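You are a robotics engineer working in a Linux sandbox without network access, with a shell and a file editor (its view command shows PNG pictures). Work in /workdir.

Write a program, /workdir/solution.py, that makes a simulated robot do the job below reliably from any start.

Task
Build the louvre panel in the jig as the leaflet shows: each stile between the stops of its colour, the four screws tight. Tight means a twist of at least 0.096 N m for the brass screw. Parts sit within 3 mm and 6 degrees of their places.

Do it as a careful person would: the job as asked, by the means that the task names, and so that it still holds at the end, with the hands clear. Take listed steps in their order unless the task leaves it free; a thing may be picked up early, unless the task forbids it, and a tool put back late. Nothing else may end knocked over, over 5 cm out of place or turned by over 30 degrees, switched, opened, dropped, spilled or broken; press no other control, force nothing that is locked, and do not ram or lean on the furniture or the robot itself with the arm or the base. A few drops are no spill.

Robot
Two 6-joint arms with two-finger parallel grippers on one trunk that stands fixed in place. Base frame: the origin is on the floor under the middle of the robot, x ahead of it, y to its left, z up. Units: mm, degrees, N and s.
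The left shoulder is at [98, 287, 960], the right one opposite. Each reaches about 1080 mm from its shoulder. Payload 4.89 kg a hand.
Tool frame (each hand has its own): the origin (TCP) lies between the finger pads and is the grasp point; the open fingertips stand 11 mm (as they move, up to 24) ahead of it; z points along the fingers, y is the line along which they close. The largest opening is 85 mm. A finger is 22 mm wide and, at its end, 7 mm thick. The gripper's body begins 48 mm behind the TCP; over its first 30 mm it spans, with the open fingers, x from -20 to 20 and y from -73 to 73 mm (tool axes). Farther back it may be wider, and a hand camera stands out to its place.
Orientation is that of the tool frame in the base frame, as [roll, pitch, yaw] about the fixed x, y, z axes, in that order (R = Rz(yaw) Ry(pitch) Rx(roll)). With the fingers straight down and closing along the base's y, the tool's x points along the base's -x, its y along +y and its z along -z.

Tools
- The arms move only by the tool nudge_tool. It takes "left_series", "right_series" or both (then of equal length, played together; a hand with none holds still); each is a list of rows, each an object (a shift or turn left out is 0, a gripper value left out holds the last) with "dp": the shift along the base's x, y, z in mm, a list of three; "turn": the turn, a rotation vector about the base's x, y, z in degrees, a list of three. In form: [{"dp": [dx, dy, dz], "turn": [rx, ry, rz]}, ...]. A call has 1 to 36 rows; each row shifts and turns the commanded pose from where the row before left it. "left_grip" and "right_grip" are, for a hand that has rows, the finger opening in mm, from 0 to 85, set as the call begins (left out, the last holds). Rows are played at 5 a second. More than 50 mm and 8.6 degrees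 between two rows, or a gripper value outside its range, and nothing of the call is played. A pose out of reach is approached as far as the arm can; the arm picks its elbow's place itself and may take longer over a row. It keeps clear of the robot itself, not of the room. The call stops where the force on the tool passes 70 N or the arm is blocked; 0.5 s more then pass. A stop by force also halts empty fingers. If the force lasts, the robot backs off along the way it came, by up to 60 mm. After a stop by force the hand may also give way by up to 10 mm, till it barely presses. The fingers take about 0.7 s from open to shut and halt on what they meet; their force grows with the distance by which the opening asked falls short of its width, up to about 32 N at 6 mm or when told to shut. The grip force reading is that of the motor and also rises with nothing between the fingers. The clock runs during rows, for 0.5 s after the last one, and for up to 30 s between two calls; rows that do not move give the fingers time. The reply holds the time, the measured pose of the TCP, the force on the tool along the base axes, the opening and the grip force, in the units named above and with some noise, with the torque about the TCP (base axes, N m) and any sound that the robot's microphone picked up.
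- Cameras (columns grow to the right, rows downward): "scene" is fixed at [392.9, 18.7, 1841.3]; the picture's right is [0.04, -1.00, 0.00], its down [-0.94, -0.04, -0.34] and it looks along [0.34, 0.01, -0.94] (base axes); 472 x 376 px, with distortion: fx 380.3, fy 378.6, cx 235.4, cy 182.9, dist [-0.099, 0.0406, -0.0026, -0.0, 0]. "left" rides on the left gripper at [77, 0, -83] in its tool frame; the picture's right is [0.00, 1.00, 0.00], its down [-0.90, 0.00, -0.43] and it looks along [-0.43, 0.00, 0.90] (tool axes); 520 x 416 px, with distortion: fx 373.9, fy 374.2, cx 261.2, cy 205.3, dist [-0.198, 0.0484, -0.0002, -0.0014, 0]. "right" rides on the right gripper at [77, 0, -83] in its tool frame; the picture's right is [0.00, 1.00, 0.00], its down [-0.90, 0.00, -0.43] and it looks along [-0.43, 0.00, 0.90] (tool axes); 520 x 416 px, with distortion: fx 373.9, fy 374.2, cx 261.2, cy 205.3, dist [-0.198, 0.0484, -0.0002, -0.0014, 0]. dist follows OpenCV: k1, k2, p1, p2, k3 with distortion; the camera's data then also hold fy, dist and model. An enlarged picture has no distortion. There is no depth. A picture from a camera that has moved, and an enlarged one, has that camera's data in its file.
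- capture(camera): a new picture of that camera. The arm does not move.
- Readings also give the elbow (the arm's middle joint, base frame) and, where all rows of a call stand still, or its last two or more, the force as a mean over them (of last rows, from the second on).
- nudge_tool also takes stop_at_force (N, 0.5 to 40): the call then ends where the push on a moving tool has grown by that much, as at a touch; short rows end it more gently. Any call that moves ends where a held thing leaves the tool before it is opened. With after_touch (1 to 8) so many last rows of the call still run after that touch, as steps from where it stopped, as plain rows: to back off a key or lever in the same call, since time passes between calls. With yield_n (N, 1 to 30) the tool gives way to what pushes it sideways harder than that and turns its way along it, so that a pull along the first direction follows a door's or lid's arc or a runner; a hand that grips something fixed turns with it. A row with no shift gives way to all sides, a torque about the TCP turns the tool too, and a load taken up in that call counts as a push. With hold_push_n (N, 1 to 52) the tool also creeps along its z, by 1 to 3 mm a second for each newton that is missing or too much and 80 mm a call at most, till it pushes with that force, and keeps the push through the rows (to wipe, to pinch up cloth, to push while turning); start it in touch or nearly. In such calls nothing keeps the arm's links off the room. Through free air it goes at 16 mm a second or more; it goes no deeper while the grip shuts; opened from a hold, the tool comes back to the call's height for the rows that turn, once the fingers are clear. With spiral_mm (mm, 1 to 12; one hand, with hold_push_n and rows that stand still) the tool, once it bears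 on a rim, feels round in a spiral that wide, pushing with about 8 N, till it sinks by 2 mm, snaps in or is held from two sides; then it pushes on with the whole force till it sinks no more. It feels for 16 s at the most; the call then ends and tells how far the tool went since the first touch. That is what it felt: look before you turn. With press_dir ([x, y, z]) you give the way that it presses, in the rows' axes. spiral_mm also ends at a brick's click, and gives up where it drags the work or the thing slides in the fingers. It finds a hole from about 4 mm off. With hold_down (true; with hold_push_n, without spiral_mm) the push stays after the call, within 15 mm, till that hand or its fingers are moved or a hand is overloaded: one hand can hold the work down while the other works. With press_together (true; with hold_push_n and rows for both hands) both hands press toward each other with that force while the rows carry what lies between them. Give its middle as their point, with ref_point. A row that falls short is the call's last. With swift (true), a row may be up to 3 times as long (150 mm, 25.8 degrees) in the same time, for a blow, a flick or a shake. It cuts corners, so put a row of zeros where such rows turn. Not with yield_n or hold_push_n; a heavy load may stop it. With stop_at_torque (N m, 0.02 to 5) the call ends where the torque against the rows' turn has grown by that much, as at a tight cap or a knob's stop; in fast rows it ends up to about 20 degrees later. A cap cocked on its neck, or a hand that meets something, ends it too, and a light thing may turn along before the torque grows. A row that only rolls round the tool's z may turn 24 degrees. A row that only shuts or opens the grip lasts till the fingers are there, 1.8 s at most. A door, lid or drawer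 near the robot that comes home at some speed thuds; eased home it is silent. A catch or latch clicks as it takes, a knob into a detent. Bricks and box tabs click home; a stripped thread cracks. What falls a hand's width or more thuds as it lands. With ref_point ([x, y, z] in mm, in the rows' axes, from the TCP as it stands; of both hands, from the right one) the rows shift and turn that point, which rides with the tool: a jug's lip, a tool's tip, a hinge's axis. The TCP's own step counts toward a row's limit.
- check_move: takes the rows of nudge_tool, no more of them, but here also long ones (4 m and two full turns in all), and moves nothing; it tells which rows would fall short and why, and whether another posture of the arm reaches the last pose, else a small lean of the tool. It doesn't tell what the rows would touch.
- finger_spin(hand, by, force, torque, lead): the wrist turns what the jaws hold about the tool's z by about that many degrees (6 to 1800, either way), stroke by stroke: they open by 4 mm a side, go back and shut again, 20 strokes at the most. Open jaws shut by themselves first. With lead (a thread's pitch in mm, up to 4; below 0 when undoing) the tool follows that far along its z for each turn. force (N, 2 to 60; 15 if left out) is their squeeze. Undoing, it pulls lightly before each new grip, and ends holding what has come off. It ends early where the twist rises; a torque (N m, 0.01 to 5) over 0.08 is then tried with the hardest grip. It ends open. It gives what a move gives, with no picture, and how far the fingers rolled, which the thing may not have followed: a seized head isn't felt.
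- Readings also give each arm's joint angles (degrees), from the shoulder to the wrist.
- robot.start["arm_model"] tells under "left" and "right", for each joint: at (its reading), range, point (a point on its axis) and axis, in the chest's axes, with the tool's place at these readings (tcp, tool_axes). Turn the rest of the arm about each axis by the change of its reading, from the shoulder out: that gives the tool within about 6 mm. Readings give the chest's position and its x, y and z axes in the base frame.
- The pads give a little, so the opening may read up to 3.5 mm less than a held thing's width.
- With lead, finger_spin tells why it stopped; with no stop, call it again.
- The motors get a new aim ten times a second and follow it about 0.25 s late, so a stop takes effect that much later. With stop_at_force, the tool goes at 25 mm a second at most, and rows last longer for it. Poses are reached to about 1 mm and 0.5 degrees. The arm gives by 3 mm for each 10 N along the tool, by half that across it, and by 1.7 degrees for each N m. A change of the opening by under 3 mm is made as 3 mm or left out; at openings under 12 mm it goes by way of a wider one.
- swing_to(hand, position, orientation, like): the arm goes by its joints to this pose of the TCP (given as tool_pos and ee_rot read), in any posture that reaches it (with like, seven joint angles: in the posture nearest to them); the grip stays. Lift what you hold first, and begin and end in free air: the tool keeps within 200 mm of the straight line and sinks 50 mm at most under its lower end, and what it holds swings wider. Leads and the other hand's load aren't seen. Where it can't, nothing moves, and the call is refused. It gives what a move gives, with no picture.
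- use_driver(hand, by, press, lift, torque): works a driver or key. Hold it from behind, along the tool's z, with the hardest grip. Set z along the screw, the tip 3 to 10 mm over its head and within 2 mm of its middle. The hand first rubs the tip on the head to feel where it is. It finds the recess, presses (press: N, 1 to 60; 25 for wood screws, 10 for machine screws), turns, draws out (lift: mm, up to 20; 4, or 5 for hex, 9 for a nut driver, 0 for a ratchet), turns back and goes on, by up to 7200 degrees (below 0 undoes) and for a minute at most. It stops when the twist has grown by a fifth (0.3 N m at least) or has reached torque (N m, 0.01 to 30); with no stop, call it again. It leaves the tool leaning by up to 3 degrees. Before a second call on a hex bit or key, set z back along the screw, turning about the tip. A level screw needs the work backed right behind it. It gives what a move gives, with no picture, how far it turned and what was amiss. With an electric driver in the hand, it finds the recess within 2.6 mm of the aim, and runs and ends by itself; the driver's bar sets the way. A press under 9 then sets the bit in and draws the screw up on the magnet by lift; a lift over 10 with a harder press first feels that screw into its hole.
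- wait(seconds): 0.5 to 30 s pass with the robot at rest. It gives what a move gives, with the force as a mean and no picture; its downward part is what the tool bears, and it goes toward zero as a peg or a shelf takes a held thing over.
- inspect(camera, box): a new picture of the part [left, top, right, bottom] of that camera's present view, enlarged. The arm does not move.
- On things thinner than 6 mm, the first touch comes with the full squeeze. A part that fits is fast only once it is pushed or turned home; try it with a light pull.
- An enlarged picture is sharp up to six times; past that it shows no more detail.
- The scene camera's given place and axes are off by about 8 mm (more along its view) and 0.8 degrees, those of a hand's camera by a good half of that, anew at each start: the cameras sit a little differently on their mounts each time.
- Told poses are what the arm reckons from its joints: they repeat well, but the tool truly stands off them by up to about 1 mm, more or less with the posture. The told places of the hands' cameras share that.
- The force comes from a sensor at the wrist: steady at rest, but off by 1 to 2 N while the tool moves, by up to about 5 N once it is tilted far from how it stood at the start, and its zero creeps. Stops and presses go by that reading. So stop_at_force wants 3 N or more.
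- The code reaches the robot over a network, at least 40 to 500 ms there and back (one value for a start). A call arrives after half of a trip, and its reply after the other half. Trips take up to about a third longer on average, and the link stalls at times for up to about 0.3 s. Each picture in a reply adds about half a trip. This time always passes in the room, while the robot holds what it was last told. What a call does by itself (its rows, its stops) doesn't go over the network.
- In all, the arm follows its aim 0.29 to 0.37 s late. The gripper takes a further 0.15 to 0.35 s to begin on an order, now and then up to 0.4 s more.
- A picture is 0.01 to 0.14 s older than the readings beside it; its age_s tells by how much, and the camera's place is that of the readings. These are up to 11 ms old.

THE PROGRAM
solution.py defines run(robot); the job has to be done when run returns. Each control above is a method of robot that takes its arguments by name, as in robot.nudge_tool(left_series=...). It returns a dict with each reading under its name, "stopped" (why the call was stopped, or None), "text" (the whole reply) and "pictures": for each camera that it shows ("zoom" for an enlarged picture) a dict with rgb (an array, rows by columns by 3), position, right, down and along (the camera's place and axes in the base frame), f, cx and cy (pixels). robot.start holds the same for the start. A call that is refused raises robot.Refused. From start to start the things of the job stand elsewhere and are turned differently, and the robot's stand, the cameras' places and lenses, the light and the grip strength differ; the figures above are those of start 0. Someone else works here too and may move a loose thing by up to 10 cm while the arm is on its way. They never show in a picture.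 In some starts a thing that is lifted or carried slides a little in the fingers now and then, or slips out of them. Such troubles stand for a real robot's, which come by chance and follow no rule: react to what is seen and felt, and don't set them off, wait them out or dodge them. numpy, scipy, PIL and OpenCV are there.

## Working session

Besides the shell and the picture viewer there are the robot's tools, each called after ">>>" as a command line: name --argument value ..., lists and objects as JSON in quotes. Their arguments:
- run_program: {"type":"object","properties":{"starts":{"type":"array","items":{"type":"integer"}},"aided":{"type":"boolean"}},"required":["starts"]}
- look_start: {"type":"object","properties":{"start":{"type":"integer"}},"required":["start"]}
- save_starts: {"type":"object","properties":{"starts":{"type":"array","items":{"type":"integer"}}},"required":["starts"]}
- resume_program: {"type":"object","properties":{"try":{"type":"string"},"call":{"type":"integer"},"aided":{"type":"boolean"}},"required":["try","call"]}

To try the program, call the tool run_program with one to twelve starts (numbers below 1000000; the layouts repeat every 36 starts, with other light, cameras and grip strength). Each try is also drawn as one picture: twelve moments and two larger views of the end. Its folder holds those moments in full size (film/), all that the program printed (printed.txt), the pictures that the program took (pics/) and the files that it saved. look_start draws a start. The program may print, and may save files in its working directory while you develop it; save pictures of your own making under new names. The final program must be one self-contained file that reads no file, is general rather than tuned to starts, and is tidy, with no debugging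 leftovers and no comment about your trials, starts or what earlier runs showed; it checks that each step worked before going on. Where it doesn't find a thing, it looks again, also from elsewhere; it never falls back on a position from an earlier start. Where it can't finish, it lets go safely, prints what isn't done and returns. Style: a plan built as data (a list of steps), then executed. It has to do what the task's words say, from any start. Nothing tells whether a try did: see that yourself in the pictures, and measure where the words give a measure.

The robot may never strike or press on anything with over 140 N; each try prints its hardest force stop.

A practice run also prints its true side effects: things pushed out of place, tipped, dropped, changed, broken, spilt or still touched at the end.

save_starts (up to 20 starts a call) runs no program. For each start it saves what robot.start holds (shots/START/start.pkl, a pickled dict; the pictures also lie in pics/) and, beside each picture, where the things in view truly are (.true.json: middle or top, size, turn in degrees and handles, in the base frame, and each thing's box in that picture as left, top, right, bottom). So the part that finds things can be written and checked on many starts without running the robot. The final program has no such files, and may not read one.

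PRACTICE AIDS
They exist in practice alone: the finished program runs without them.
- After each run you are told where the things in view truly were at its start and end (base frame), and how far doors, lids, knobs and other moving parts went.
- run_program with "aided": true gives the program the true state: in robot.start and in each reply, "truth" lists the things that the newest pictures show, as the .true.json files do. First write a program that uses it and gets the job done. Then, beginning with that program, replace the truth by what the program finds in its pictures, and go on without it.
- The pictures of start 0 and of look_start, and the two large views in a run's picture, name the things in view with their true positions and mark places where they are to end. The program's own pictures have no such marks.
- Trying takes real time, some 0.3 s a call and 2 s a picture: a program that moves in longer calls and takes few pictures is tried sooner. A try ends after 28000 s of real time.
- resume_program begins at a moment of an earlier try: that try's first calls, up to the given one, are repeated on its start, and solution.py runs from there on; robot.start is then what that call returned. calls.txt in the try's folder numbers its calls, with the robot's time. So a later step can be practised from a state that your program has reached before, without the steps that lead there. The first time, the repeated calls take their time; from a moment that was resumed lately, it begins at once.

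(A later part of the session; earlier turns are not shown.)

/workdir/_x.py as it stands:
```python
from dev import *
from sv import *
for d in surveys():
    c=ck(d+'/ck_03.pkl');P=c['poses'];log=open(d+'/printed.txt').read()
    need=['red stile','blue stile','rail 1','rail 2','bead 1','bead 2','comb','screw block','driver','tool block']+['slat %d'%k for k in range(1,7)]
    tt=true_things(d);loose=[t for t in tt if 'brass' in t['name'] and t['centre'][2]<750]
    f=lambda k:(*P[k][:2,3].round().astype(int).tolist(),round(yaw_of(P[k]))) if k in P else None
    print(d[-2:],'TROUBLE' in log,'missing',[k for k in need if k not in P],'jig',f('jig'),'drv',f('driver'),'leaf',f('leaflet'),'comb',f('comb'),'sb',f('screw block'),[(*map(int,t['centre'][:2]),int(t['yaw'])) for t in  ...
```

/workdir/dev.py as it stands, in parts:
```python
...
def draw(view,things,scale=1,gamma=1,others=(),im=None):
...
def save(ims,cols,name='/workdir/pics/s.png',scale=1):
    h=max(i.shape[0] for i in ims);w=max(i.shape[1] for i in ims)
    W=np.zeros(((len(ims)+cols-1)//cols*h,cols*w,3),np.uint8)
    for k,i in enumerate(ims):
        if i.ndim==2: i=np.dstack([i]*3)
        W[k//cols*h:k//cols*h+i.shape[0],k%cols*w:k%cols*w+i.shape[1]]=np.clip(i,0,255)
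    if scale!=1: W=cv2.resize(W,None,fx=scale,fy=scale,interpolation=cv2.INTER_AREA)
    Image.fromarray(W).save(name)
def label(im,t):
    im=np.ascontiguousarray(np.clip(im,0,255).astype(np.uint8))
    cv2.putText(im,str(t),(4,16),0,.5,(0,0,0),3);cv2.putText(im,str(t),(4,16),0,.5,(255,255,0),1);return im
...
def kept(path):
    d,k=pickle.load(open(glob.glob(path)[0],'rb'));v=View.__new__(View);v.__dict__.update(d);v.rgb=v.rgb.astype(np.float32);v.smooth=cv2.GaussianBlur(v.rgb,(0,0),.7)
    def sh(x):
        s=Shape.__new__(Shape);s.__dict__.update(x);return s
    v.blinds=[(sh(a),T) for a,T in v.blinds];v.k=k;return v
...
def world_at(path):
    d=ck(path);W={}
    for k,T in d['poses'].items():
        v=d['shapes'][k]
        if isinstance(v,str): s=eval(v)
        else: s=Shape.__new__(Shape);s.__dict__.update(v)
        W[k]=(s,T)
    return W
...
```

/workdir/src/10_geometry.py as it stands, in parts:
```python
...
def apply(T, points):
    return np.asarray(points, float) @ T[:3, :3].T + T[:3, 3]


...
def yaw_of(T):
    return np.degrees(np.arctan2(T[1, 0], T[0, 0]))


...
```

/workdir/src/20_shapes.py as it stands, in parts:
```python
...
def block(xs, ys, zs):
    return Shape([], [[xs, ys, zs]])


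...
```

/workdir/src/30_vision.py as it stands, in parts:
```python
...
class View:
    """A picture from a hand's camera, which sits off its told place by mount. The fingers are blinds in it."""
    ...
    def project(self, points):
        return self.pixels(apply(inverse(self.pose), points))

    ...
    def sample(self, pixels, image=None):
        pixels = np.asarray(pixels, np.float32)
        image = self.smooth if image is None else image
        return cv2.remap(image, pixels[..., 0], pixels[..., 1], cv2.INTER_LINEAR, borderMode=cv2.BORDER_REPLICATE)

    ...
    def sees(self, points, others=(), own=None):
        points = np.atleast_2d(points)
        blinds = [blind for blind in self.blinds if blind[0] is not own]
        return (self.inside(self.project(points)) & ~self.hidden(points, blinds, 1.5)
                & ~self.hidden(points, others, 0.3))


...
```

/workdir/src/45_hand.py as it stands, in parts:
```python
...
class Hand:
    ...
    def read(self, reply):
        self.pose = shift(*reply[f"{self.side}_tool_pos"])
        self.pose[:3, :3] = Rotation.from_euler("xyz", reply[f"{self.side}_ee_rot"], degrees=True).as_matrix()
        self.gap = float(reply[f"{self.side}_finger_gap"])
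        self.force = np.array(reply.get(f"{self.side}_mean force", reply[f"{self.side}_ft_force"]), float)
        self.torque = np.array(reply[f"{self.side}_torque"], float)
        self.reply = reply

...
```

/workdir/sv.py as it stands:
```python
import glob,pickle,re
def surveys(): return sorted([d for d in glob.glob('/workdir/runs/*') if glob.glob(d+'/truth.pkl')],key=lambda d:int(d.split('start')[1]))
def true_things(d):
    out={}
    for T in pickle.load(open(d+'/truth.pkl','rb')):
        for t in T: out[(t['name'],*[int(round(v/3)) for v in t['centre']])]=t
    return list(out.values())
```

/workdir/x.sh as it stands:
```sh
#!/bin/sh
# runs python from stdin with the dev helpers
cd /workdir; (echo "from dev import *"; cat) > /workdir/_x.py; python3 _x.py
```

>>> run_program --starts '[60,61,62,63,64,65,66,67,68,69,70,71]' --aided true

```text
start 60: the program ran to its end; ended at 121 s after 75 calls; force stops 0; side effects: none; picture: runs/033_start60/film.png
truly, at the start (base frame, mm): red-tipped stile middle [829.0, -271.0, 758.0], turned -3.0 degrees; louvre rail middle [765.0, -527.0, 758.0], turned -92.0 degrees; cover bead middle [823.0, -392.0, 754.0], turned 2.0 degrees; blue-tipped stile middle [846.0, -329.0, 758.0], turned 2.0 degrees; louvre rail middle [905.0, -585.0, 758.0], turned -88.0 degrees; cover bead middle [861.0, -471.0, 754.0], turned -178.0 degrees; louvre slat middle [757.0, 338.0, 767.0], turned 0.0 degrees; louvre slat middle [760.0, 306.0, 767.0], turned 0.0 degrees; louvre slat middle [762.0, 274.0, 767.0], turned 0.0 degrees; louvre slat middle [764.0, 242.0, 767.0], turned 0.0 degrees; louvre slat middle [767.0, 210.0, 767.0], turned 0.0 degrees; louvre slat middle [769.0, 178.0, 767.0], turned 0.0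 degrees; brass screw middle [909.0, 370.0, 756.0], turned -78.0 degrees; brass screw middle [920.0, 321.0, 756.0], turned -78.0 degrees; brass screw middle [931.0, 272.0, 756.0], turned -78.0 degrees; brass screw middle [941.0, 223.0, 756.0], turned -78.0 degrees
truly, at the end (base frame, mm): red-tipped stile middle [829.0, -271.0, 758.0], turned -3.0 degrees; louvre rail middle [765.0, -527.0, 758.0], turned -92.0 degrees; cover bead middle [823.0, -392.0, 754.0], turned 2.0 degrees; blue-tipped stile middle [846.0, -329.0, 758.0], turned 2.0 degrees; louvre rail middle [905.0, -585.0, 758.0], turned -88.0 degrees; cover bead middle [861.0, -471.0, 754.0], turned -178.0 degrees; louvre slat middle [757.0, 338.0, 767.0], turned 0.0 degrees; louvre slat middle [760.0, 306.0, 767.0], turned 0.0 degrees; louvre slat middle [762.0, 274.0, 767.0], turned 0.0 degrees; louvre slat middle [764.0, 242.0, 767.0], turned 0.0 degrees; louvre slat middle [767.0, 210.0, 767.0], turned 0.0 degrees; louvre slat middle [769.0, 178.0, 767.0], turned 0.0 degrees; brass screw middle [931.0, 272.0, 756.0], turned -78.0 degrees; brass screw middle [941.0, 223.0, 756.0], turned -78.0 degrees; slat comb middle [763.0, 258.0, 751.0], turned -86.0 degrees; screw block middle [925.0, 296.0, 747.0], turned -78.0 degrees

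start 61: the program ran to its end; ended at 139 s after 75 calls; force stops 0; side effects: none; picture: runs/033_start61/film.png
truly, at the start (base frame, mm): red-tipped stile middle [841.0, -165.0, 758.0], turned -4.0 degrees; louvre rail middle [829.0, -441.0, 758.0], turned -90.0 degrees; cover bead middle [833.0, -296.0, 754.0], turned 4.0 degrees; blue-tipped stile middle [832.0, -221.0, 758.0], turned 1.0 degrees; louvre rail middle [780.0, -572.0, 758.0], turned 152.0 degrees; cover bead middle [837.0, -358.0, 754.0], turned 4.0 degrees; louvre slat middle [794.0, 435.0, 767.0], turned -90.0 degrees; louvre slat middle [788.0, 403.0, 767.0], turned -90.0 degrees; louvre slat middle [781.0, 372.0, 767.0], turned -90.0 degrees; louvre slat middle [774.0, 341.0, 767.0], turned -90.0 degrees; louvre slat middle [767.0, 310.0, 767.0], turned -90.0 degrees; louvre slat middle [761.0, 278.0, 767.0], turned -90.0 degrees; brass screw middle [962.0, 402.0, 756.0], turned -93.0 degrees; brass screw middle [960.0, 352.0, 756.0], turned -93.0 degrees; brass screw middle [957.0, 303.0, 756.0], turned -93.0 degrees; slat comb middle [778.0, 356.0, 751.0], turned -102.0 degrees
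truly, at the end (base frame, mm): red-tipped stile middle [841.0, -165.0, 758.0], turned -4.0 degrees; louvre rail middle [829.0, -441.0, 758.0], turned -90.0 degrees; cover bead middle [833.0, -296.0, 754.0], turned 4.0 degrees; blue-tipped stile middle [832.0, -221.0, 758.0], turned 1.0 degrees; louvre rail middle [780.0, -572.0, 758.0], turned 152.0 degrees; cover bead middle [837.0, -358.0, 754.0], turned 4.0 degrees; louvre slat middle [794.0, 435.0, 767.0], turned -90.0 degrees; louvre slat middle [788.0, 403.0, 767.0], turned -90.0 degrees; louvre slat middle [781.0, 372.0, 767.0], turned -90.0 degrees; louvre slat middle [774.0, 341.0, 767.0], turned -90.0 degrees; louvre slat middle [767.0, 310.0, 767.0], turned -90.0 degrees; louvre slat middle [761.0, 278.0, 767.0], turned -90.0 degrees; brass screw middle [930.0, 544.0, 743.0], turned -11.0 degrees; brass screw middle [962.0, 402.0, 756.0], turned -93.0 degrees; brass screw middle [960.0, 352.0, 756.0], turned -93.0 degrees; brass screw middle [957.0, 303.0, 756.0], turned -93.0 degrees

start 62: the program ran to its end; ended at 122 s after 75 calls; force stops 0; side effects: none; picture: runs/033_start62/film.png
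truly, at the start (base frame, mm): red-tipped stile middle [812.0, -276.0, 758.0], turned -2.0 degrees; louvre rail middle [852.0, -561.0, 758.0], turned 97.0 degrees; cover bead middle [833.0, -396.0, 754.0], turned 6.0 degrees; blue-tipped stile middle [829.0, -333.0, 758.0], turned 0.0 degrees; louvre rail middle [886.0, -633.0, 758.0], turned -79.0 degrees; cover bead middle [799.0, -461.0, 754.0], turned 3.0 degrees; louvre slat middle [730.0, 321.0, 767.0], turned 90.0 degrees; louvre slat middle [729.0, 289.0, 767.0], turned 90.0 degrees; louvre slat middle [727.0, 257.0, 767.0], turned 90.0 degrees; louvre slat middle [726.0, 225.0, 767.0], turned 90.0 degrees; louvre slat middle [724.0, 193.0, 767.0], turned 90.0 degrees; louvre slat middle [723.0, 161.0, 767.0], turned 90.0 degrees; brass screw middle [872.0, 337.0, 756.0], turned -85.0 degrees; brass screw middle [876.0, 287.0, 756.0], turned -85.0 degrees; brass screw middle [881.0, 238.0, 756.0], turned -85.0 degrees; brass screw middle [885.0, 188.0, 756.0], turned -85.0 degrees
truly, at the end (base frame, mm): red-tipped stile middle [812.0, -276.0, 758.0], turned -2.0 degrees; louvre rail middle [852.0, -561.0, 758.0], turned 97.0 degrees; cover bead middle [833.0, -396.0, 754.0], turned 6.0 degrees; blue-tipped stile middle [829.0, -333.0, 758.0], turned 0.0 degrees; louvre rail middle [886.0, -633.0, 758.0], turned -79.0 degrees; cover bead middle [799.0, -461.0, 754.0], turned 3.0 degrees; louvre slat middle [730.0, 321.0, 767.0], turned 90.0 degrees; louvre slat middle [729.0, 289.0, 767.0], turned 90.0 degrees; louvre slat middle [727.0, 257.0, 767.0], turned 90.0 degrees; louvre slat middle [726.0, 225.0, 767.0], turned 90.0 degrees; louvre slat middle [724.0, 193.0, 767.0], turned 90.0 degrees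; louvre slat middle [723.0, 161.0, 767.0], turned 90.0 degrees; brass screw middle [876.0, 287.0, 756.0], turned -85.0 degrees; brass screw middle [881.0, 238.0, 756.0], turned -85.0 degrees; brass screw middle [885.0, 188.0, 756.0], turned -85.0 degrees; slat comb middle [726.0, 241.0, 751.0], turned -93.0 degrees

start 63: the program ran to its end; ended at 123 s after 75 calls; force stops 0; side effects: none; picture: runs/033_start63/film.png
truly, at the start (base frame, mm): red-tipped stile middle [856.0, -282.0, 758.0], turned -4.0 degrees; louvre rail middle [790.0, -546.0, 758.0], turned -83.0 degrees; cover bead middle [779.0, -398.0, 754.0], turned 1.0 degrees; blue-tipped stile middle [839.0, -343.0, 758.0], turned -179.0 degrees; louvre rail middle [689.0, -679.0, 758.0], turned 28.0 degrees; cover bead middle [825.0, -463.0, 751.0], turned 6.0 degrees; louvre slat middle [714.0, 317.0, 767.0], turned 180.0 degrees; louvre slat middle [714.0, 285.0, 767.0], turned 180.0 degrees; louvre slat middle [714.0, 253.0, 767.0], turned 180.0 degrees; louvre slat middle [713.0, 221.0, 767.0], turned 180.0 degrees; louvre slat middle [713.0, 189.0, 767.0], turned 180.0 degrees; louvre slat middle [713.0, 157.0, 767.0], turned 180.0 degrees; brass screw middle [952.0, 392.0, 743.0], turned 64.0 degrees; brass screw middle [896.0, 267.0, 756.0], turned -104.0 degrees; brass screw middle [884.0, 218.0, 756.0], turned -104.0 degrees; brass screw middle [872.0, 170.0, 756.0], turned -104.0 degrees
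truly, at the end (base frame, mm): red-tipped stile middle [856.0, -282.0, 758.0], turned -4.0 degrees; louvre rail middle [790.0, -546.0, 758.0], turned -83.0 degrees; cover bead middle [779.0, -398.0, 754.0], turned 1.0 degrees; blue-tipped stile middle [839.0, -343.0, 758.0], turned -179.0 degrees; louvre rail middle [689.0, -679.0, 758.0], turned 28.0 degrees; cover bead middle [825.0, -463.0, 751.0], turned 6.0 degrees; louvre slat middle [714.0, 317.0, 767.0], turned 180.0 degrees; louvre slat middle [714.0, 285.0, 767.0], turned 180.0 degrees; louvre slat middle [714.0, 253.0, 767.0], turned 180.0 degrees; louvre slat middle [713.0, 221.0, 767.0], turned 180.0 degrees; louvre slat middle [713.0, 189.0, 767.0], turned 180.0 degrees; louvre slat middle [713.0, 157.0, 767.0], turned 180.0 degrees; brass screw middle [896.0, 267.0, 756.0], turned -104.0 degrees; brass screw middle [884.0, 218.0, 756.0], turned -104.0 degrees; brass screw middle [872.0, 170.0, 756.0], turned -104.0 degrees; slat comb middle [714.0, 237.0, 751.0], turned -91.0 degrees

start 64: the program ran to its end; ended at 127 s after 75 calls; force stops 0; side effects: none; picture: runs/033_start64/film.png
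truly, at the start (base frame, mm): red-tipped stile middle [764.0, -273.0, 758.0], turned -1.0 degrees; louvre rail middle [779.0, -536.0, 758.0], turned -86.0 degrees; cover bead middle [776.0, -388.0, 754.0], turned -6.0 degrees; blue-tipped stile middle [827.0, -322.0, 758.0], turned 0.0 degrees; louvre rail middle [838.0, -627.0, 758.0], turned -93.0 degrees; cover bead middle [769.0, -450.0, 754.0], turned -6.0 degrees; louvre slat middle [718.0, 341.0, 767.0], turned 14.0 degrees; louvre slat middle [723.0, 309.0, 767.0], turned 14.0 degrees; louvre slat middle [727.0, 278.0, 767.0], turned 90.0 degrees; louvre slat middle [732.0, 246.0, 767.0], turned 14.0 degrees; louvre slat middle [736.0, 214.0, 767.0], turned 27.0 degrees; louvre slat middle [741.0, 183.0, 767.0], turned 90.0 degrees; brass screw middle [882.0, 361.0, 743.0], turned 137.0 degrees; brass screw middle [918.0, 247.0, 756.0], turned -82.0 degrees; brass screw middle [924.0, 198.0, 756.0], turned -82.0 degrees; brass screw middle [931.0, 148.0, 756.0], turned -82.0 degrees
truly, at the end (base frame, mm): red-tipped stile middle [764.0, -273.0, 758.0], turned -1.0 degrees; louvre rail middle [779.0, -536.0, 758.0], turned -86.0 degrees; cover bead middle [776.0, -388.0, 754.0], turned -6.0 degrees; blue-tipped stile middle [827.0, -322.0, 758.0], turned 0.0 degrees; louvre rail middle [838.0, -627.0, 758.0], turned -93.0 degrees; cover bead middle [769.0, -450.0, 754.0], turned -6.0 degrees; louvre slat middle [718.0, 341.0, 767.0], turned 14.0 degrees; louvre slat middle [723.0, 309.0, 767.0], turned 14.0 degrees; louvre slat middle [727.0, 278.0, 767.0], turned 90.0 degrees; louvre slat middle [732.0, 246.0, 767.0], turned 14.0 degrees; louvre slat middle [736.0, 214.0, 767.0], turned 27.0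 degrees; louvre slat middle [741.0, 183.0, 767.0], turned 90.0 degrees; brass screw middle [918.0, 247.0, 756.0], turned -82.0 degrees; brass screw middle [924.0, 198.0, 756.0], turned -82.0 degrees; brass screw middle [931.0, 148.0, 756.0], turned -82.0 degrees; slat comb middle [730.0, 262.0, 751.0], turned -82.0 degrees

start 65: the program ran to its end; ended at 128 s after 75 calls; force stops 0; side effects: none; picture: runs/033_start65/film.png
truly, at the start (base frame, mm): red-tipped stile middle [763.0, -267.0, 758.0], turned -176.0 degrees; louvre rail middle [713.0, -529.0, 758.0], turned 95.0 degrees; cover bead middle [757.0, -399.0, 754.0], turned -2.0 degrees; blue-tipped stile middle [791.0, -336.0, 758.0], turned 2.0 degrees; louvre rail middle [800.0, -626.0, 758.0], turned 119.0 degrees; cover bead middle [754.0, -461.0, 754.0], turned -2.0 degrees; louvre slat middle [713.0, 326.0, 767.0], turned 0.0 degrees; louvre slat middle [715.0, 294.0, 767.0], turned 0.0 degrees; louvre slat middle [716.0, 262.0, 767.0], turned 0.0 degrees; louvre slat middle [718.0, 230.0, 767.0], turned 0.0 degrees; louvre slat middle [719.0, 198.0, 767.0], turned 0.0 degrees; louvre slat middle [720.0, 166.0, 767.0], turned 0.0 degrees; brass screw middle [894.0, 282.0, 743.0], turned 15.0 degrees; brass screw middle [954.0, 287.0, 756.0], turned -88.0 degrees; brass screw middle [955.0, 237.0, 756.0], turned -88.0 degrees; brass screw middle [957.0, 187.0, 756.0], turned -88.0 degrees
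truly, at the end (base frame, mm): red-tipped stile middle [763.0, -267.0, 758.0], turned -176.0 degrees; louvre rail middle [713.0, -529.0, 758.0], turned 95.0 degrees; cover bead middle [757.0, -399.0, 754.0], turned -2.0 degrees; blue-tipped stile middle [791.0, -336.0, 758.0], turned 2.0 degrees; louvre rail middle [800.0, -626.0, 758.0], turned 119.0 degrees; cover bead middle [754.0, -461.0, 754.0], turned -2.0 degrees; louvre slat middle [713.0, 326.0, 767.0], turned 0.0 degrees; louvre slat middle [715.0, 294.0, 767.0], turned 0.0 degrees; louvre slat middle [716.0, 262.0, 767.0], turned 0.0 degrees; louvre slat middle [718.0, 230.0, 767.0], turned 0.0 degrees; louvre slat middle [719.0, 198.0, 767.0], turned 0.0 degrees; louvre slat middle [720.0, 166.0, 767.0], turned 0.0 degrees; brass screw middle [894.0, 282.0, 743.0], turned 15.0 degrees; brass screw middle [954.0, 287.0, 756.0], turned -88.0 degrees; brass screw middle [955.0, 237.0, 756.0], turned -88.0 degrees; brass screw middle [957.0, 187.0, 756.0], turned -88.0 degrees

start 66: the program ran to its end; ended at 120 s after 75 calls; force stops 0; side effects: none; picture: runs/033_start66/film.png
truly, at the start (base frame, mm): red-tipped stile middle [760.0, -264.0, 758.0], turned 6.0 degrees; louvre rail middle [859.0, -571.0, 758.0], turned -85.0 degrees; cover bead middle [791.0, -409.0, 754.0], turned 0.0 degrees; blue-tipped stile middle [783.0, -327.0, 758.0], turned 0.0 degrees; louvre rail middle [733.0, -646.0, 758.0], turned -98.0 degrees; cover bead middle [791.0, -471.0, 754.0], turned 0.0 degrees; louvre slat middle [721.0, 322.0, 767.0], turned -90.0 degrees; louvre slat middle [724.0, 290.0, 767.0], turned -90.0 degrees; louvre slat middle [727.0, 258.0, 767.0], turned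 7.0 degrees; louvre slat middle [730.0, 226.0, 767.0], turned -90.0 degrees; louvre slat middle [733.0, 194.0, 767.0], turned -90.0 degrees; louvre slat middle [736.0, 163.0, 767.0], turned 14.0 degrees; brass screw middle [875.0, 344.0, 756.0], turned -91.0 degrees; brass screw middle [874.0, 294.0, 756.0], turned -91.0 degrees; brass screw middle [873.0, 244.0, 756.0], turned -91.0 degrees; cross screwdriver middle [780.0, 445.0, 841.0], turned 25.0 degrees
truly, at the end (base frame, mm): red-tipped stile middle [760.0, -264.0, 758.0], turned 6.0 degrees; louvre rail middle [859.0, -571.0, 758.0], turned -85.0 degrees; cover bead middle [791.0, -409.0, 754.0], turned 0.0 degrees; blue-tipped stile middle [783.0, -327.0, 758.0], turned 0.0 degrees; louvre rail middle [733.0, -646.0, 758.0], turned -98.0 degrees; cover bead middle [791.0, -471.0, 754.0], turned 0.0 degrees; louvre slat middle [721.0, 322.0, 767.0], turned -90.0 degrees; louvre slat middle [724.0, 290.0, 767.0], turned -90.0 degrees; louvre slat middle [727.0, 258.0, 767.0], turned 7.0 degrees; louvre slat middle [730.0, 226.0, 767.0], turned -90.0 degrees; louvre slat middle [733.0, 194.0, 767.0], turned -90.0 degrees; louvre slat middle [736.0, 163.0, 767.0], turned 14.0 degrees; brass screw middle [874.0, 294.0, 756.0], turned -91.0 degrees; brass screw middle [873.0, 244.0, 756.0], turned -91.0 degrees; brass screw middle [872.0, 194.0, 756.0], turned -91.0 degrees; slat comb middle [728.0, 242.0, 751.0], turned -85.0 degrees

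start 67: the program ran to its end; ended at 141 s after 75 calls; force stops 0; side effects: none; picture: runs/033_start67/film.png
truly, at the start (base frame, mm): red-tipped stile middle [837.0, -256.0, 758.0], turned -9.0 degrees; louvre rail middle [866.0, -524.0, 758.0], turned -90.0 degrees; cover bead middle [783.0, -392.0, 754.0], turned 0.0 degrees; blue-tipped stile middle [770.0, -334.0, 758.0], turned 1.0 degrees; louvre rail middle [862.0, -605.0, 758.0], turned -102.0 degrees; cover bead middle [783.0, -454.0, 754.0], turned 0.0 degrees; louvre slat middle [707.0, 327.0, 767.0], turned 45.0 degrees; louvre slat middle [712.0, 296.0, 767.0], turned 45.0 degrees; louvre slat middle [717.0, 264.0, 767.0], turned 90.0 degrees; louvre slat middle [722.0, 232.0, 767.0], turned 45.0 degrees; louvre slat middle [727.0, 201.0, 767.0], turned 90.0 degrees; louvre slat middle [732.0, 169.0, 767.0], turned 45.0 degrees; brass screw middle [955.0, 402.0, 743.0], turned -23.0 degrees; brass screw middle [909.0, 280.0, 756.0], turned -52.0 degrees; brass screw middle [939.0, 240.0, 756.0], turned -52.0 degrees; brass screw middle [970.0, 201.0, 756.0], turned -52.0 degrees
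truly, at the end (base frame, mm): red-tipped stile middle [837.0, -256.0, 758.0], turned -9.0 degrees; louvre rail middle [866.0, -524.0, 758.0], turned -90.0 degrees; cover bead middle [783.0, -392.0, 754.0], turned 0.0 degrees; blue-tipped stile middle [770.0, -334.0, 758.0], turned 1.0 degrees; louvre rail middle [862.0, -605.0, 758.0], turned -102.0 degrees; cover bead middle [783.0, -454.0, 754.0], turned 0.0 degrees; louvre slat middle [707.0, 327.0, 767.0], turned 45.0 degrees; louvre slat middle [712.0, 296.0, 767.0], turned 45.0 degrees; louvre slat middle [717.0, 264.0, 767.0], turned 90.0 degrees; louvre slat middle [722.0, 232.0, 767.0], turned 45.0 degrees; louvre slat middle [727.0, 201.0, 767.0], turned 90.0 degrees; louvre slat middle [732.0, 169.0, 767.0], turned 45.0 degrees; brass screw middle [909.0, 280.0, 756.0], turned -52.0 degrees; brass screw middle [939.0, 240.0, 756.0], turned -52.0 degrees; brass screw middle [970.0, 201.0, 756.0], turned -52.0 degrees; slat comb middle [719.0, 248.0, 751.0], turned -81.0 degrees

start 68: the program ran to its end; ended at 139 s after 75 calls; force stops 0; side effects: none; picture: runs/033_start68/film.png
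truly, at the start (base frame, mm): red-tipped stile middle [806.0, -167.0, 758.0], turned -2.0 degrees; louvre rail middle [833.0, -435.0, 758.0], turned -90.0 degrees; cover bead middle [839.0, -30.0, 756.0], turned -2.0 degrees; blue-tipped stile middle [774.0, -226.0, 758.0], turned 2.0 degrees; louvre rail middle [715.0, -570.0, 758.0], turned 173.0 degrees; cover bead middle [834.0, -362.0, 754.0], turned -3.0 degrees; louvre slat middle [707.0, 443.0, 767.0], turned 0.0 degrees; louvre slat middle [712.0, 412.0, 767.0], turned 0.0 degrees; louvre slat middle [717.0, 380.0, 767.0], turned 0.0 degrees; louvre slat middle [722.0, 349.0, 767.0], turned 0.0 degrees; louvre slat middle [727.0, 317.0, 767.0], turned 0.0 degrees; louvre slat middle [732.0, 285.0, 767.0], turned 0.0 degrees; brass screw middle [1062.0, 370.0, 743.0], turned -13.0 degrees; brass screw middle [1017.0, 296.0, 756.0], turned -129.0 degrees; brass screw middle [986.0, 258.0, 756.0], turned -129.0 degrees; brass screw middle [875.0, 264.0, 743.0], turned 124.0 degrees
truly, at the end (base frame, mm): red-tipped stile middle [806.0, -167.0, 758.0], turned -2.0 degrees; louvre rail middle [833.0, -435.0, 758.0], turned -90.0 degrees; cover bead middle [839.0, -30.0, 756.0], turned -2.0 degrees; blue-tipped stile middle [774.0, -226.0, 758.0], turned 2.0 degrees; louvre rail middle [715.0, -570.0, 758.0], turned 173.0 degrees; cover bead middle [834.0, -362.0, 754.0], turned -3.0 degrees; louvre slat middle [707.0, 443.0, 767.0], turned 0.0 degrees; louvre slat middle [712.0, 412.0, 767.0], turned 0.0 degrees; louvre slat middle [717.0, 380.0, 767.0], turned 0.0 degrees; louvre slat middle [722.0, 349.0, 767.0], turned 0.0 degrees; louvre slat middle [727.0, 317.0, 767.0], turned 0.0 degrees;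 louvre slat middle [732.0, 285.0, 767.0], turned 0.0 degrees; brass screw middle [1062.0, 370.0, 743.0], turned -13.0 degrees; brass screw middle [1017.0, 296.0, 756.0], turned -129.0 degrees; brass screw middle [986.0, 258.0, 756.0], turned -129.0 degrees; brass screw middle [875.0, 264.0, 743.0], turned 124.0 degrees

start 69: the program ran to its end; ended at 155 s after 75 calls; force stops 0; side effects: none; picture: runs/033_start69/film.png
truly, at the start (base frame, mm): red-tipped stile middle [919.0, -312.0, 758.0], turned -1.0 degrees; louvre rail middle [803.0, -575.0, 758.0], turned -90.0 degrees; cover bead middle [845.0, -452.0, 754.0], turned -2.0 degrees; blue-tipped stile middle [820.0, -371.0, 758.0], turned -4.0 degrees; louvre rail middle [765.0, -659.0, 758.0], turned 113.0 degrees; cover bead middle [843.0, -514.0, 754.0], turned -2.0 degrees; louvre slat middle [760.0, 270.0, 767.0], turned 27.0 degrees; louvre slat middle [762.0, 238.0, 767.0], turned 27.0 degrees; louvre slat middle [763.0, 206.0, 767.0], turned 27.0 degrees; louvre slat middle [764.0, 174.0, 767.0], turned 27.0 degrees; louvre slat middle [765.0, 142.0, 767.0], turned 27.0 degrees; louvre slat middle [766.0, 110.0, 767.0], turned 27.0 degrees; brass screw middle [1020.0, 277.0, 743.0], turned -179.0 degrees; brass screw middle [904.0, 239.0, 756.0], turned -90.0 degrees; brass screw middle [903.0, 189.0, 756.0], turned -90.0 degrees; brass screw middle [926.0, 95.0, 743.0], turned 102.0 degrees
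truly, at the end (base frame, mm): red-tipped stile middle [919.0, -312.0, 758.0], turned -1.0 degrees; louvre rail middle [803.0, -575.0, 758.0], turned -90.0 degrees; cover bead middle [845.0, -452.0, 754.0], turned -2.0 degrees; blue-tipped stile middle [820.0, -371.0, 758.0], turned -4.0 degrees; louvre rail middle [765.0, -659.0, 758.0], turned 113.0 degrees; cover bead middle [843.0, -514.0, 754.0], turned -2.0 degrees; louvre slat middle [760.0, 270.0, 767.0], turned 27.0 degrees; louvre slat middle [762.0, 238.0, 767.0], turned 27.0 degrees; louvre slat middle [763.0, 206.0, 767.0], turned 27.0 degrees; louvre slat middle [764.0, 174.0, 767.0], turned 27.0 degrees; louvre slat middle [765.0, 142.0, 767.0], turned 27.0 degrees; louvre slat middle [766.0, 110.0, 767.0], turned 27.0 degrees; brass screw middle [1020.0, 277.0, 743.0], turned -179.0 degrees; brass screw middle [904.0, 239.0, 756.0], turned -90.0 degrees; brass screw middle [903.0, 189.0, 756.0], turned -90.0 degrees; brass screw middle [926.0, 95.0, 743.0], turned 102.0 degrees

start 70: the program ran to its end; ended at 130 s after 75 calls; force stops 0; side effects: none; picture: runs/033_start70/film.png
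truly, at the start (base frame, mm): red-tipped stile middle [836.0, -180.0, 758.0], turned 0.0 degrees; louvre rail middle [749.0, -428.0, 758.0], turned -90.0 degrees; cover bead middle [807.0, -302.0, 754.0], turned 0.0 degrees; blue-tipped stile middle [773.0, -237.0, 758.0], turned 2.0 degrees; louvre rail middle [840.0, -508.0, 758.0], turned -66.0 degrees; cover bead middle [806.0, -364.0, 754.0], turned 0.0 degrees; louvre slat middle [737.0, 451.0, 767.0], turned -72.0 degrees; louvre slat middle [740.0, 419.0, 767.0], turned -72.0 degrees; louvre slat middle [743.0, 388.0, 767.0], turned -72.0 degrees; louvre slat middle [745.0, 356.0, 767.0], turned -114.0 degrees; louvre slat middle [748.0, 324.0, 767.0], turned -72.0 degrees; louvre slat middle [751.0, 292.0, 767.0], turned -72.0 degrees; brass screw middle [870.0, 481.0, 743.0], turned 152.0 degrees; brass screw middle [926.0, 317.0, 756.0], turned -85.0 degrees; brass screw middle [930.0, 268.0, 756.0], turned -85.0 degrees; cross screwdriver middle [694.0, 560.0, 841.0], turned 25.0 degrees
truly, at the end (base frame, mm): red-tipped stile middle [836.0, -180.0, 758.0], turned 0.0 degrees; louvre rail middle [749.0, -428.0, 758.0], turned -90.0 degrees; cover bead middle [807.0, -302.0, 754.0], turned 0.0 degrees; blue-tipped stile middle [773.0, -237.0, 758.0], turned 2.0 degrees; louvre rail middle [840.0, -508.0, 758.0], turned -66.0 degrees; cover bead middle [806.0, -364.0, 754.0], turned 0.0 degrees; louvre slat middle [737.0, 451.0, 767.0], turned -72.0 degrees; louvre slat middle [740.0, 419.0, 767.0], turned -72.0 degrees; louvre slat middle [743.0, 388.0, 767.0], turned -72.0 degrees; louvre slat middle [745.0, 356.0, 767.0], turned -114.0 degrees; louvre slat middle [748.0, 324.0, 767.0], turned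 -72.0 degrees; louvre slat middle [751.0, 292.0, 767.0], turned -72.0 degrees; brass screw middle [926.0, 317.0, 756.0], turned -85.0 degrees; brass screw middle [930.0, 268.0, 756.0], turned -85.0 degrees; brass screw middle [839.0, 242.0, 743.0], turned -117.0 degrees; slat comb middle [744.0, 372.0, 751.0], turned -85.0 degrees

start 71: the program ran to its end; ended at 151 s after 75 calls; force stops 0; side effects: none; picture: runs/033_start71/film.png
truly, at the start (base frame, mm): red-tipped stile middle [812.0, -265.0, 758.0], turned 3.0 degrees; louvre rail middle [750.0, -525.0, 758.0], turned -88.0 degrees; cover bead middle [782.0, -396.0, 754.0], turned -2.0 degrees; blue-tipped stile middle [792.0, -330.0, 758.0], turned 178.0 degrees; louvre rail middle [747.0, -615.0, 758.0], turned -95.0 degrees; cover bead middle [780.0, -458.0, 754.0], turned -2.0 degrees; louvre slat middle [746.0, 356.0, 767.0], turned 90.0 degrees; louvre slat middle [745.0, 324.0, 767.0], turned 90.0 degrees; louvre slat middle [744.0, 292.0, 767.0], turned 90.0 degrees; louvre slat middle [743.0, 260.0, 767.0], turned 90.0 degrees; louvre slat middle [742.0, 228.0, 767.0], turned 90.0 degrees; louvre slat middle [741.0, 196.0, 767.0], turned 90.0 degrees; brass screw middle [954.0, 306.0, 743.0], turned -157.0 degrees; brass screw middle [886.0, 285.0, 756.0], turned -96.0 degrees; brass screw middle [880.0, 236.0, 756.0], turned -96.0 degrees; brass screw middle [874.0, 186.0, 756.0], turned -96.0 degrees
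truly, at the end (base frame, mm): red-tipped stile middle [812.0, -265.0, 758.0], turned 3.0 degrees; louvre rail middle [750.0, -525.0, 758.0], turned -88.0 degrees; cover bead middle [782.0, -396.0, 754.0], turned -2.0 degrees; blue-tipped stile middle [792.0, -330.0, 758.0], turned 178.0 degrees; louvre rail middle [747.0, -615.0, 758.0], turned -95.0 degrees; cover bead middle [780.0, -458.0, 754.0], turned -2.0 degrees; louvre slat middle [746.0, 356.0, 767.0], turned 90.0 degrees; louvre slat middle [745.0, 324.0, 767.0], turned 90.0 degrees; louvre slat middle [744.0, 292.0, 767.0], turned 90.0 degrees; louvre slat middle [743.0, 260.0, 767.0], turned 90.0 degrees; louvre slat middle [742.0, 228.0, 767.0], turned 90.0 degrees; louvre slat middle [741.0, 196.0, 767.0], turned 90.0 degrees; brass screw middle [954.0, 306.0, 743.0], turned -157.0 degrees; brass screw middle [886.0, 285.0, 756.0], turned -96.0 degrees; brass screw middle [880.0, 236.0, 756.0], turned -96.0 degrees; brass screw middle [874.0, 186.0, 756.0], turned -96.0 degrees
```

```bash
cd /workdir; ./x.sh <<'E'
from sv import *
for d in surveys():
    c=ck(d+'/ck_03.pkl');P=c['poses'];log=open(d+'/printed.txt').read()
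    need=['red stile','blue stile','rail 1','rail 2','bead 1','bead 2','comb','screw block','driver','tool block']+['slat %d'%k for k in range(1,7)]
    m=[k for k in need if k not in P]
    if m or 'TROUBLE' in log: print(d[-2:],'TROUBLE' in log,'missing',m)
print([ (d[-2:],round(yaw_of(ck(d+'/ck_03.pkl')['poses'].get('driver',np.eye(4))))) for d in surveys()])
E
```

```text
39 False missing ['bead 2', 'screw block']
42 False missing ['tool block']
57 False missing ['comb', 'slat 1', 'slat 2', 'slat 3', 'slat 4', 'slat 5', 'slat 6']
59 False missing ['driver', 'tool block']
61 False missing ['comb', 'slat 6']
68 False missing ['screw block']
[('36', 17), ('37', 7), ('38', 12), ('39', -1), ('40', 22), ('41', 5), ('42', 135), ('43', 26), ('44', 168), ('45', 14), ('46', 13), ('47', 7), ('48', 0), ('49', 156), ('50', 30), ('51', 14), ('52', 26), ('53', 9), ('54', 10), ('55', 10), ('56', 25), ('57', 12), ('58', -2), ('59', 0), ('60', 5), ('61', 162), ('62', 158), ('63', 21), ('64', 1), ('65', 153), ('66', 23), ('67', -5), ('68', 7), ('69', 19), ('70', 25), ('71', 20)]
```

```bash
cd /workdir
./x.sh <<'E'
ims=[]
for s,i in ((39,0),(57,0),(59,1),(61,0),(68,0),(42,1)):
    d=glob.glob('runs/03[123]_start%d'%s)[0];fs=sorted(glob.glob(d+'/v*survey*'),key=lambda f:int(f.split('_')[-1][:-4]))
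    W=world_at(d+'/ck_03.pkl');th=[W[k] for k in W if k not in('bench','wall','leaflet','tools','hand driver')]
    ims.append(label(draw(kept(fs[i]),th),s))
save(ims,3)
E
```

```text
(no output)
```

View /workdir/pics/s.png

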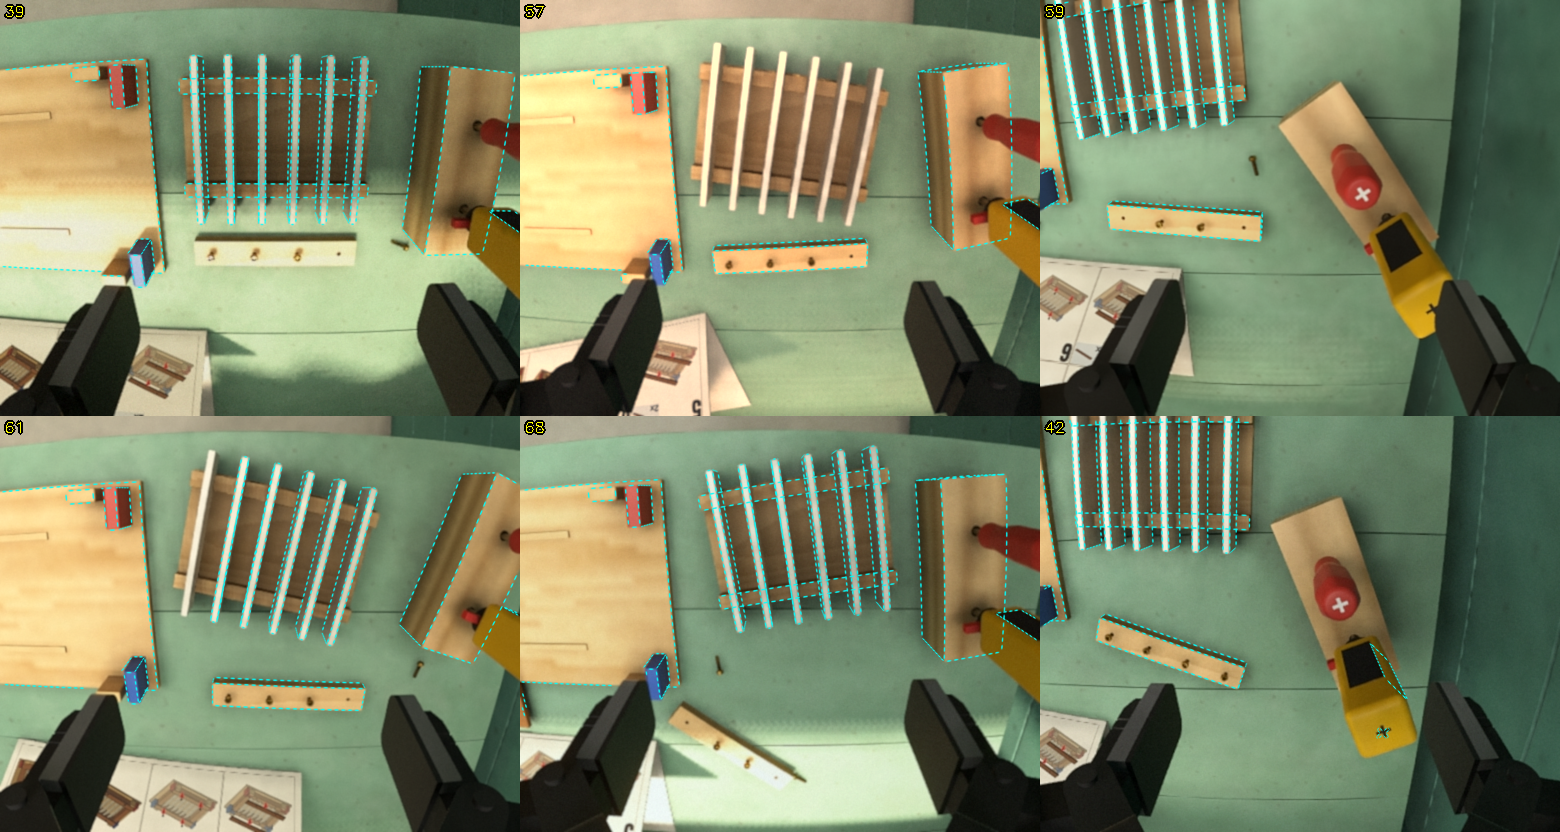

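```bash
cd /workdir && cat >> sv.py <<'E'
import os
def raw_views(d,side,a,b,tint=None):
    from dev import View,pic,ck
    h=ck(d+'/ck_03.pkl')['hands'][side]
    calls=[int(l.split()[0]) for l in open(d+'/calls.txt') if 'capture' in l]
    fs=sorted(f for f in glob.glob(d+'/pics/*.png') if not os.path.basename(f).startswith('000'))[-len(calls):]
    return [View(pic(f),85,h['mount'],h['tint'] if tint is None else tint) for c,f in zip(calls,fs) if a<=c<=b and side in f]
E
grep capture runs/032_start57/calls.txt | cut -c1-60 | awk '{printf "%s %s|",$1,$NF}'; echo; ./x.sh <<'E'
from sv import *
def col(v,pts):
    k=v.sees(pts);c=v.sample(v.project(pts[k])[None])[0] if k.any() else np.ones((1,3))
    ok=c.max(1)<240;c2=c[ok] if ok.sum()>5 else c
    r,g,b=(c2+8).T
    return '%5.2f %5.2f %3d %3d%%'%(np.median(np.log(r/g)),np.median(np.log(b/g)),np.median(g),100*(~ok).mean())
for d in surveys():
    W=world_at(d+'/ck_03.pkl');J=W['jig'][1];vs=raw_views(d,'left',0,54,(1,1,1));v0=vs[0];v=vs[-3]
    plate=apply(J,list(itertools.product(range(-60,61,10),range(-120,121,10),(0,))))
    bench=apply(J,list(itertools.product(range(-150,-135,5),range(-170,171,10),(-12,))))
    tt=[t for t in true_things(d) if t['name']=='louvre slat']
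    sl=np.array([np.add(t['centre'],(dx,0,18.7)) for t in tt for dx in(-3,-1,1,3)])
    print(d[-2:],'plate',col(v0,plate),'| bench',col(v0,bench),'| plate2',col(v,plate),'| slat',col(v,sl),'| tint',np.log(ck(d+'/ck_03.pkl')['hands']['left']['tint'])[[0,2]])
E
```

```text
4 capture|7 capture|10 capture|13 capture|16 capture|19 capture|23 capture|26 capture|29 capture|32 capture|35 capture|39 capture|42 capture|47 capture|50 capture|53 capture|58 capture|61 capture|64 capture|68 capture|71 capture|74 capture|
36 plate  0.22 -0.38 177   0% | bench -0.18 -0.18 157   0% | plate2  0.23 -0.37 192  54% | slat  0.04 -0.07 220   4% | tint [-0.02 -0.03]
37 plate  0.19 -0.35 195  22% | bench -0.17 -0.18 156   0% | plate2  0.18 -0.35 203  31% | slat  0.04 -0.07 215   0% | tint [ 0.02 -0.06]
38 plate  0.21 -0.36 183  21% | bench -0.19 -0.17 180   0% | plate2  0.04 -0.32 253 100% | slat  0.04 -0.06 226  50% | tint [-0.   -0.05]
39 plate  0.17 -0.36 180  14% | bench -0.21 -0.17 179   0% | plate2  0.16 -0.35 193   0% | slat  0.01 -0.07 187   0% | tint [ 0.03 -0.06]
40 plate  0.23 -0.39 161   0% | bench -0.16 -0.19 161   0% | plate2  0.22 -0.37 183   0% | slat  0.06 -0.07 197   0% | tint [-0.04 -0.01]
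41 plate  0.20 -0.39 176   0% | bench -0.19 -0.20 163   0% | plate2  0.21 -0.42 195  74% | slat  0.03 -0.09 208   0% | tint [-0.01 -0.01]
42 plate  0.20 -0.41 173   0% | bench -0.19 -0.22 165   0% | plate2  0.23 -0.45 194  88% | slat  0.03 -0.11 225  33% | tint [-0.01  0.02]
43 plate  0.21 -0.36 190  25% | bench -0.19 -0.16 167   0% | plate2  0.23 -0.37 190  79% | slat  0.04 -0.04 227  70% | tint [-0.01 -0.06]
44 plate  0.21 -0.40 199  97% | bench -0.20 -0.13 235  66% | plate2  0.00 -0.18 262 100% | slat  0.00 -0.01 262 100% | tint [ 0.11 -0.09]
45 plate  0.24 -0.41 182  18% | bench -0.15 -0.23 159   0% | plate2  0.27 -0.47 184  96% | slat  0.07 -0.10 222  33% | tint [-0.03  0.01]
46 plate  0.20 -0.43 179   1% | bench -0.20 -0.24 168   0% | plate2  0.20 -0.43 190   0% | slat  0.03 -0.12 191   0% | tint [0.   0.04]
47 plate  0.19 -0.29 179   0% | bench -0.21 -0.11 156   0% | plate2  0.19 -0.28 182   0% | slat  0.02 -0.00 195   0% | tint [ 0.   -0.11]
48 plate  0.18 -0.36 154   0% | bench -0.23 -0.16 145   0% | plate2  0.18 -0.34 180   0% | slat  0.01 -0.05 184   0% | tint [ 0.02 -0.04]
49 plate  0.26 -0.43 142   0% | bench -0.13 -0.21 150   0% | plate2  0.23 -0.39 182   0% | slat  0.08 -0.10 190   0% | tint [-0.07  0.06]
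50 plate  0.25 -0.42 159   0% | bench -0.14 -0.22 153   0% | plate2  0.27 -0.43 185  71% | slat  0.08 -0.09 216  16% | tint [-0.06  0.02]
51 plate  0.21 -0.38 167   0% | bench -0.20 -0.20 144   0% | plate2  0.20 -0.36 191   0% | slat  0.03 -0.07 212   0% | tint [-0.01 -0.02]
52 plate  0.24 -0.48 193  90% | bench -0.16 -0.22 200   0% | plate2  0.06 -0.33 248 100% | slat  0.02 -0.10 253 100% | tint [ 0.04 -0.03]
53 plate  0.16 -0.35 195  10% | bench -0.22 -0.16 189   0% | plate2  0.20 -0.41 199  95% | slat -0.00 -0.06 222  29% | tint [ 0.04 -0.05]
54 plate  0.12 -0.24 200   0% | bench -0.26 -0.06 170   0% | plate2  0.09 -0.26 214   0% | slat -0.05  0.01 224  33% | tint [ 0.08 -0.18]
55 plate  0.16 -0.36 184   0% | bench -0.23 -0.18 165   0% | plate2  0.11 -0.32 209   0% | slat -0.01 -0.05 217   0% | tint [ 0.04 -0.04]
56 plate  0.21 -0.35 176   0% | bench -0.18 -0.18 140   0% | plate2  0.20 -0.34 185   0% | slat  0.05 -0.07 199   0% | tint [-0.01 -0.06]
57 plate  0.20 -0.25 194  88% | bench -0.20 -0.02 221   0% | plate2  0.08 -0.19 241 100% | slat  0.01  0.07 227  62% | tint [ 0.12 -0.22]
58 plate  0.23 -0.46 175   0% | bench -0.18 -0.26 148   0% | plate2  0.23 -0.45 190  42% | slat  0.05 -0.13 204  16% | tint [-0.03  0.06]
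59 plate  0.30 -0.42 171  56% | bench -0.08 -0.21 188   0% | plate2  0.21 -0.35 208  99% | slat  0.12 -0.10 206  50% | tint [-0.09 -0.  ]
60 plate  0.21 -0.43 178   0% | bench -0.19 -0.25 148   0% | plate2  0.24 -0.48 188  95% | slat  0.04 -0.12 222  37% | tint [-0.01  0.03]
61 plate  0.19 -0.34 188   0% | bench -0.18 -0.16 185   0% | plate2  0.21 -0.39 197  94% | slat  0.03 -0.06 220  16% | tint [ 0.01 -0.06]
62 plate  0.16 -0.34 199  43% | bench -0.22 -0.15 195   0% | plate2  0.10 -0.29 236  97% | slat -0.00 -0.05 229  75% | tint [ 0.06 -0.08]
63 plate  0.20 -0.36 152   0% | bench -0.21 -0.17 132   0% | plate2  0.19 -0.34 170   0% | slat  0.02 -0.06 191   0% | tint [-0.   -0.04]
64 plate  0.20 -0.39 161   0% | bench -0.18 -0.19 155   0% | plate2  0.17 -0.35 184   0% | slat  0.02 -0.08 203   0% | tint [-0.01 -0.  ]
65 plate  0.22 -0.37 184  30% | bench -0.17 -0.17 157   0% | plate2  0.23 -0.39 194  89% | slat  0.04 -0.06 245 100% | tint [-0.01 -0.06]
66 plate  0.22 -0.36 191  33% | bench -0.14 -0.18 177   0% | plate2  0.04 -0.29 251 100% | slat  0.01 -0.05 261 100% | tint [-0.01 -0.07]
67 plate  0.23 -0.35 158   0% | bench -0.17 -0.17 135   0% | plate2  0.25 -0.39 189  85% | slat  0.05 -0.05 222  66% | tint [-0.03 -0.05]
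68 plate  0.23 -0.39 151   0% | bench -0.15 -0.19 162   0% | plate2  0.21 -0.37 197  64% | slat  0.06 -0.08 204   0% | tint [-0.04 -0.01]
69 plate  0.23 -0.39 185  72% | bench -0.18 -0.17 177   0% | plate2  0.10 -0.32 237 100% | slat  0.03 -0.06 228  70% | tint [ 0.01 -0.06]
70 plate  0.19 -0.38 187   3% | bench -0.20 -0.19 174   0% | plate2  0.21 -0.43 199  97% | slat  0.02 -0.08 233  29% | tint [ 0.01 -0.02]
71 plate  0.21 -0.43 165   0% | bench -0.18 -0.22 165   0% | plate2  0.19 -0.40 191   0% | slat  0.04 -0.11 189   0% | tint [-0.01  0.04]
```

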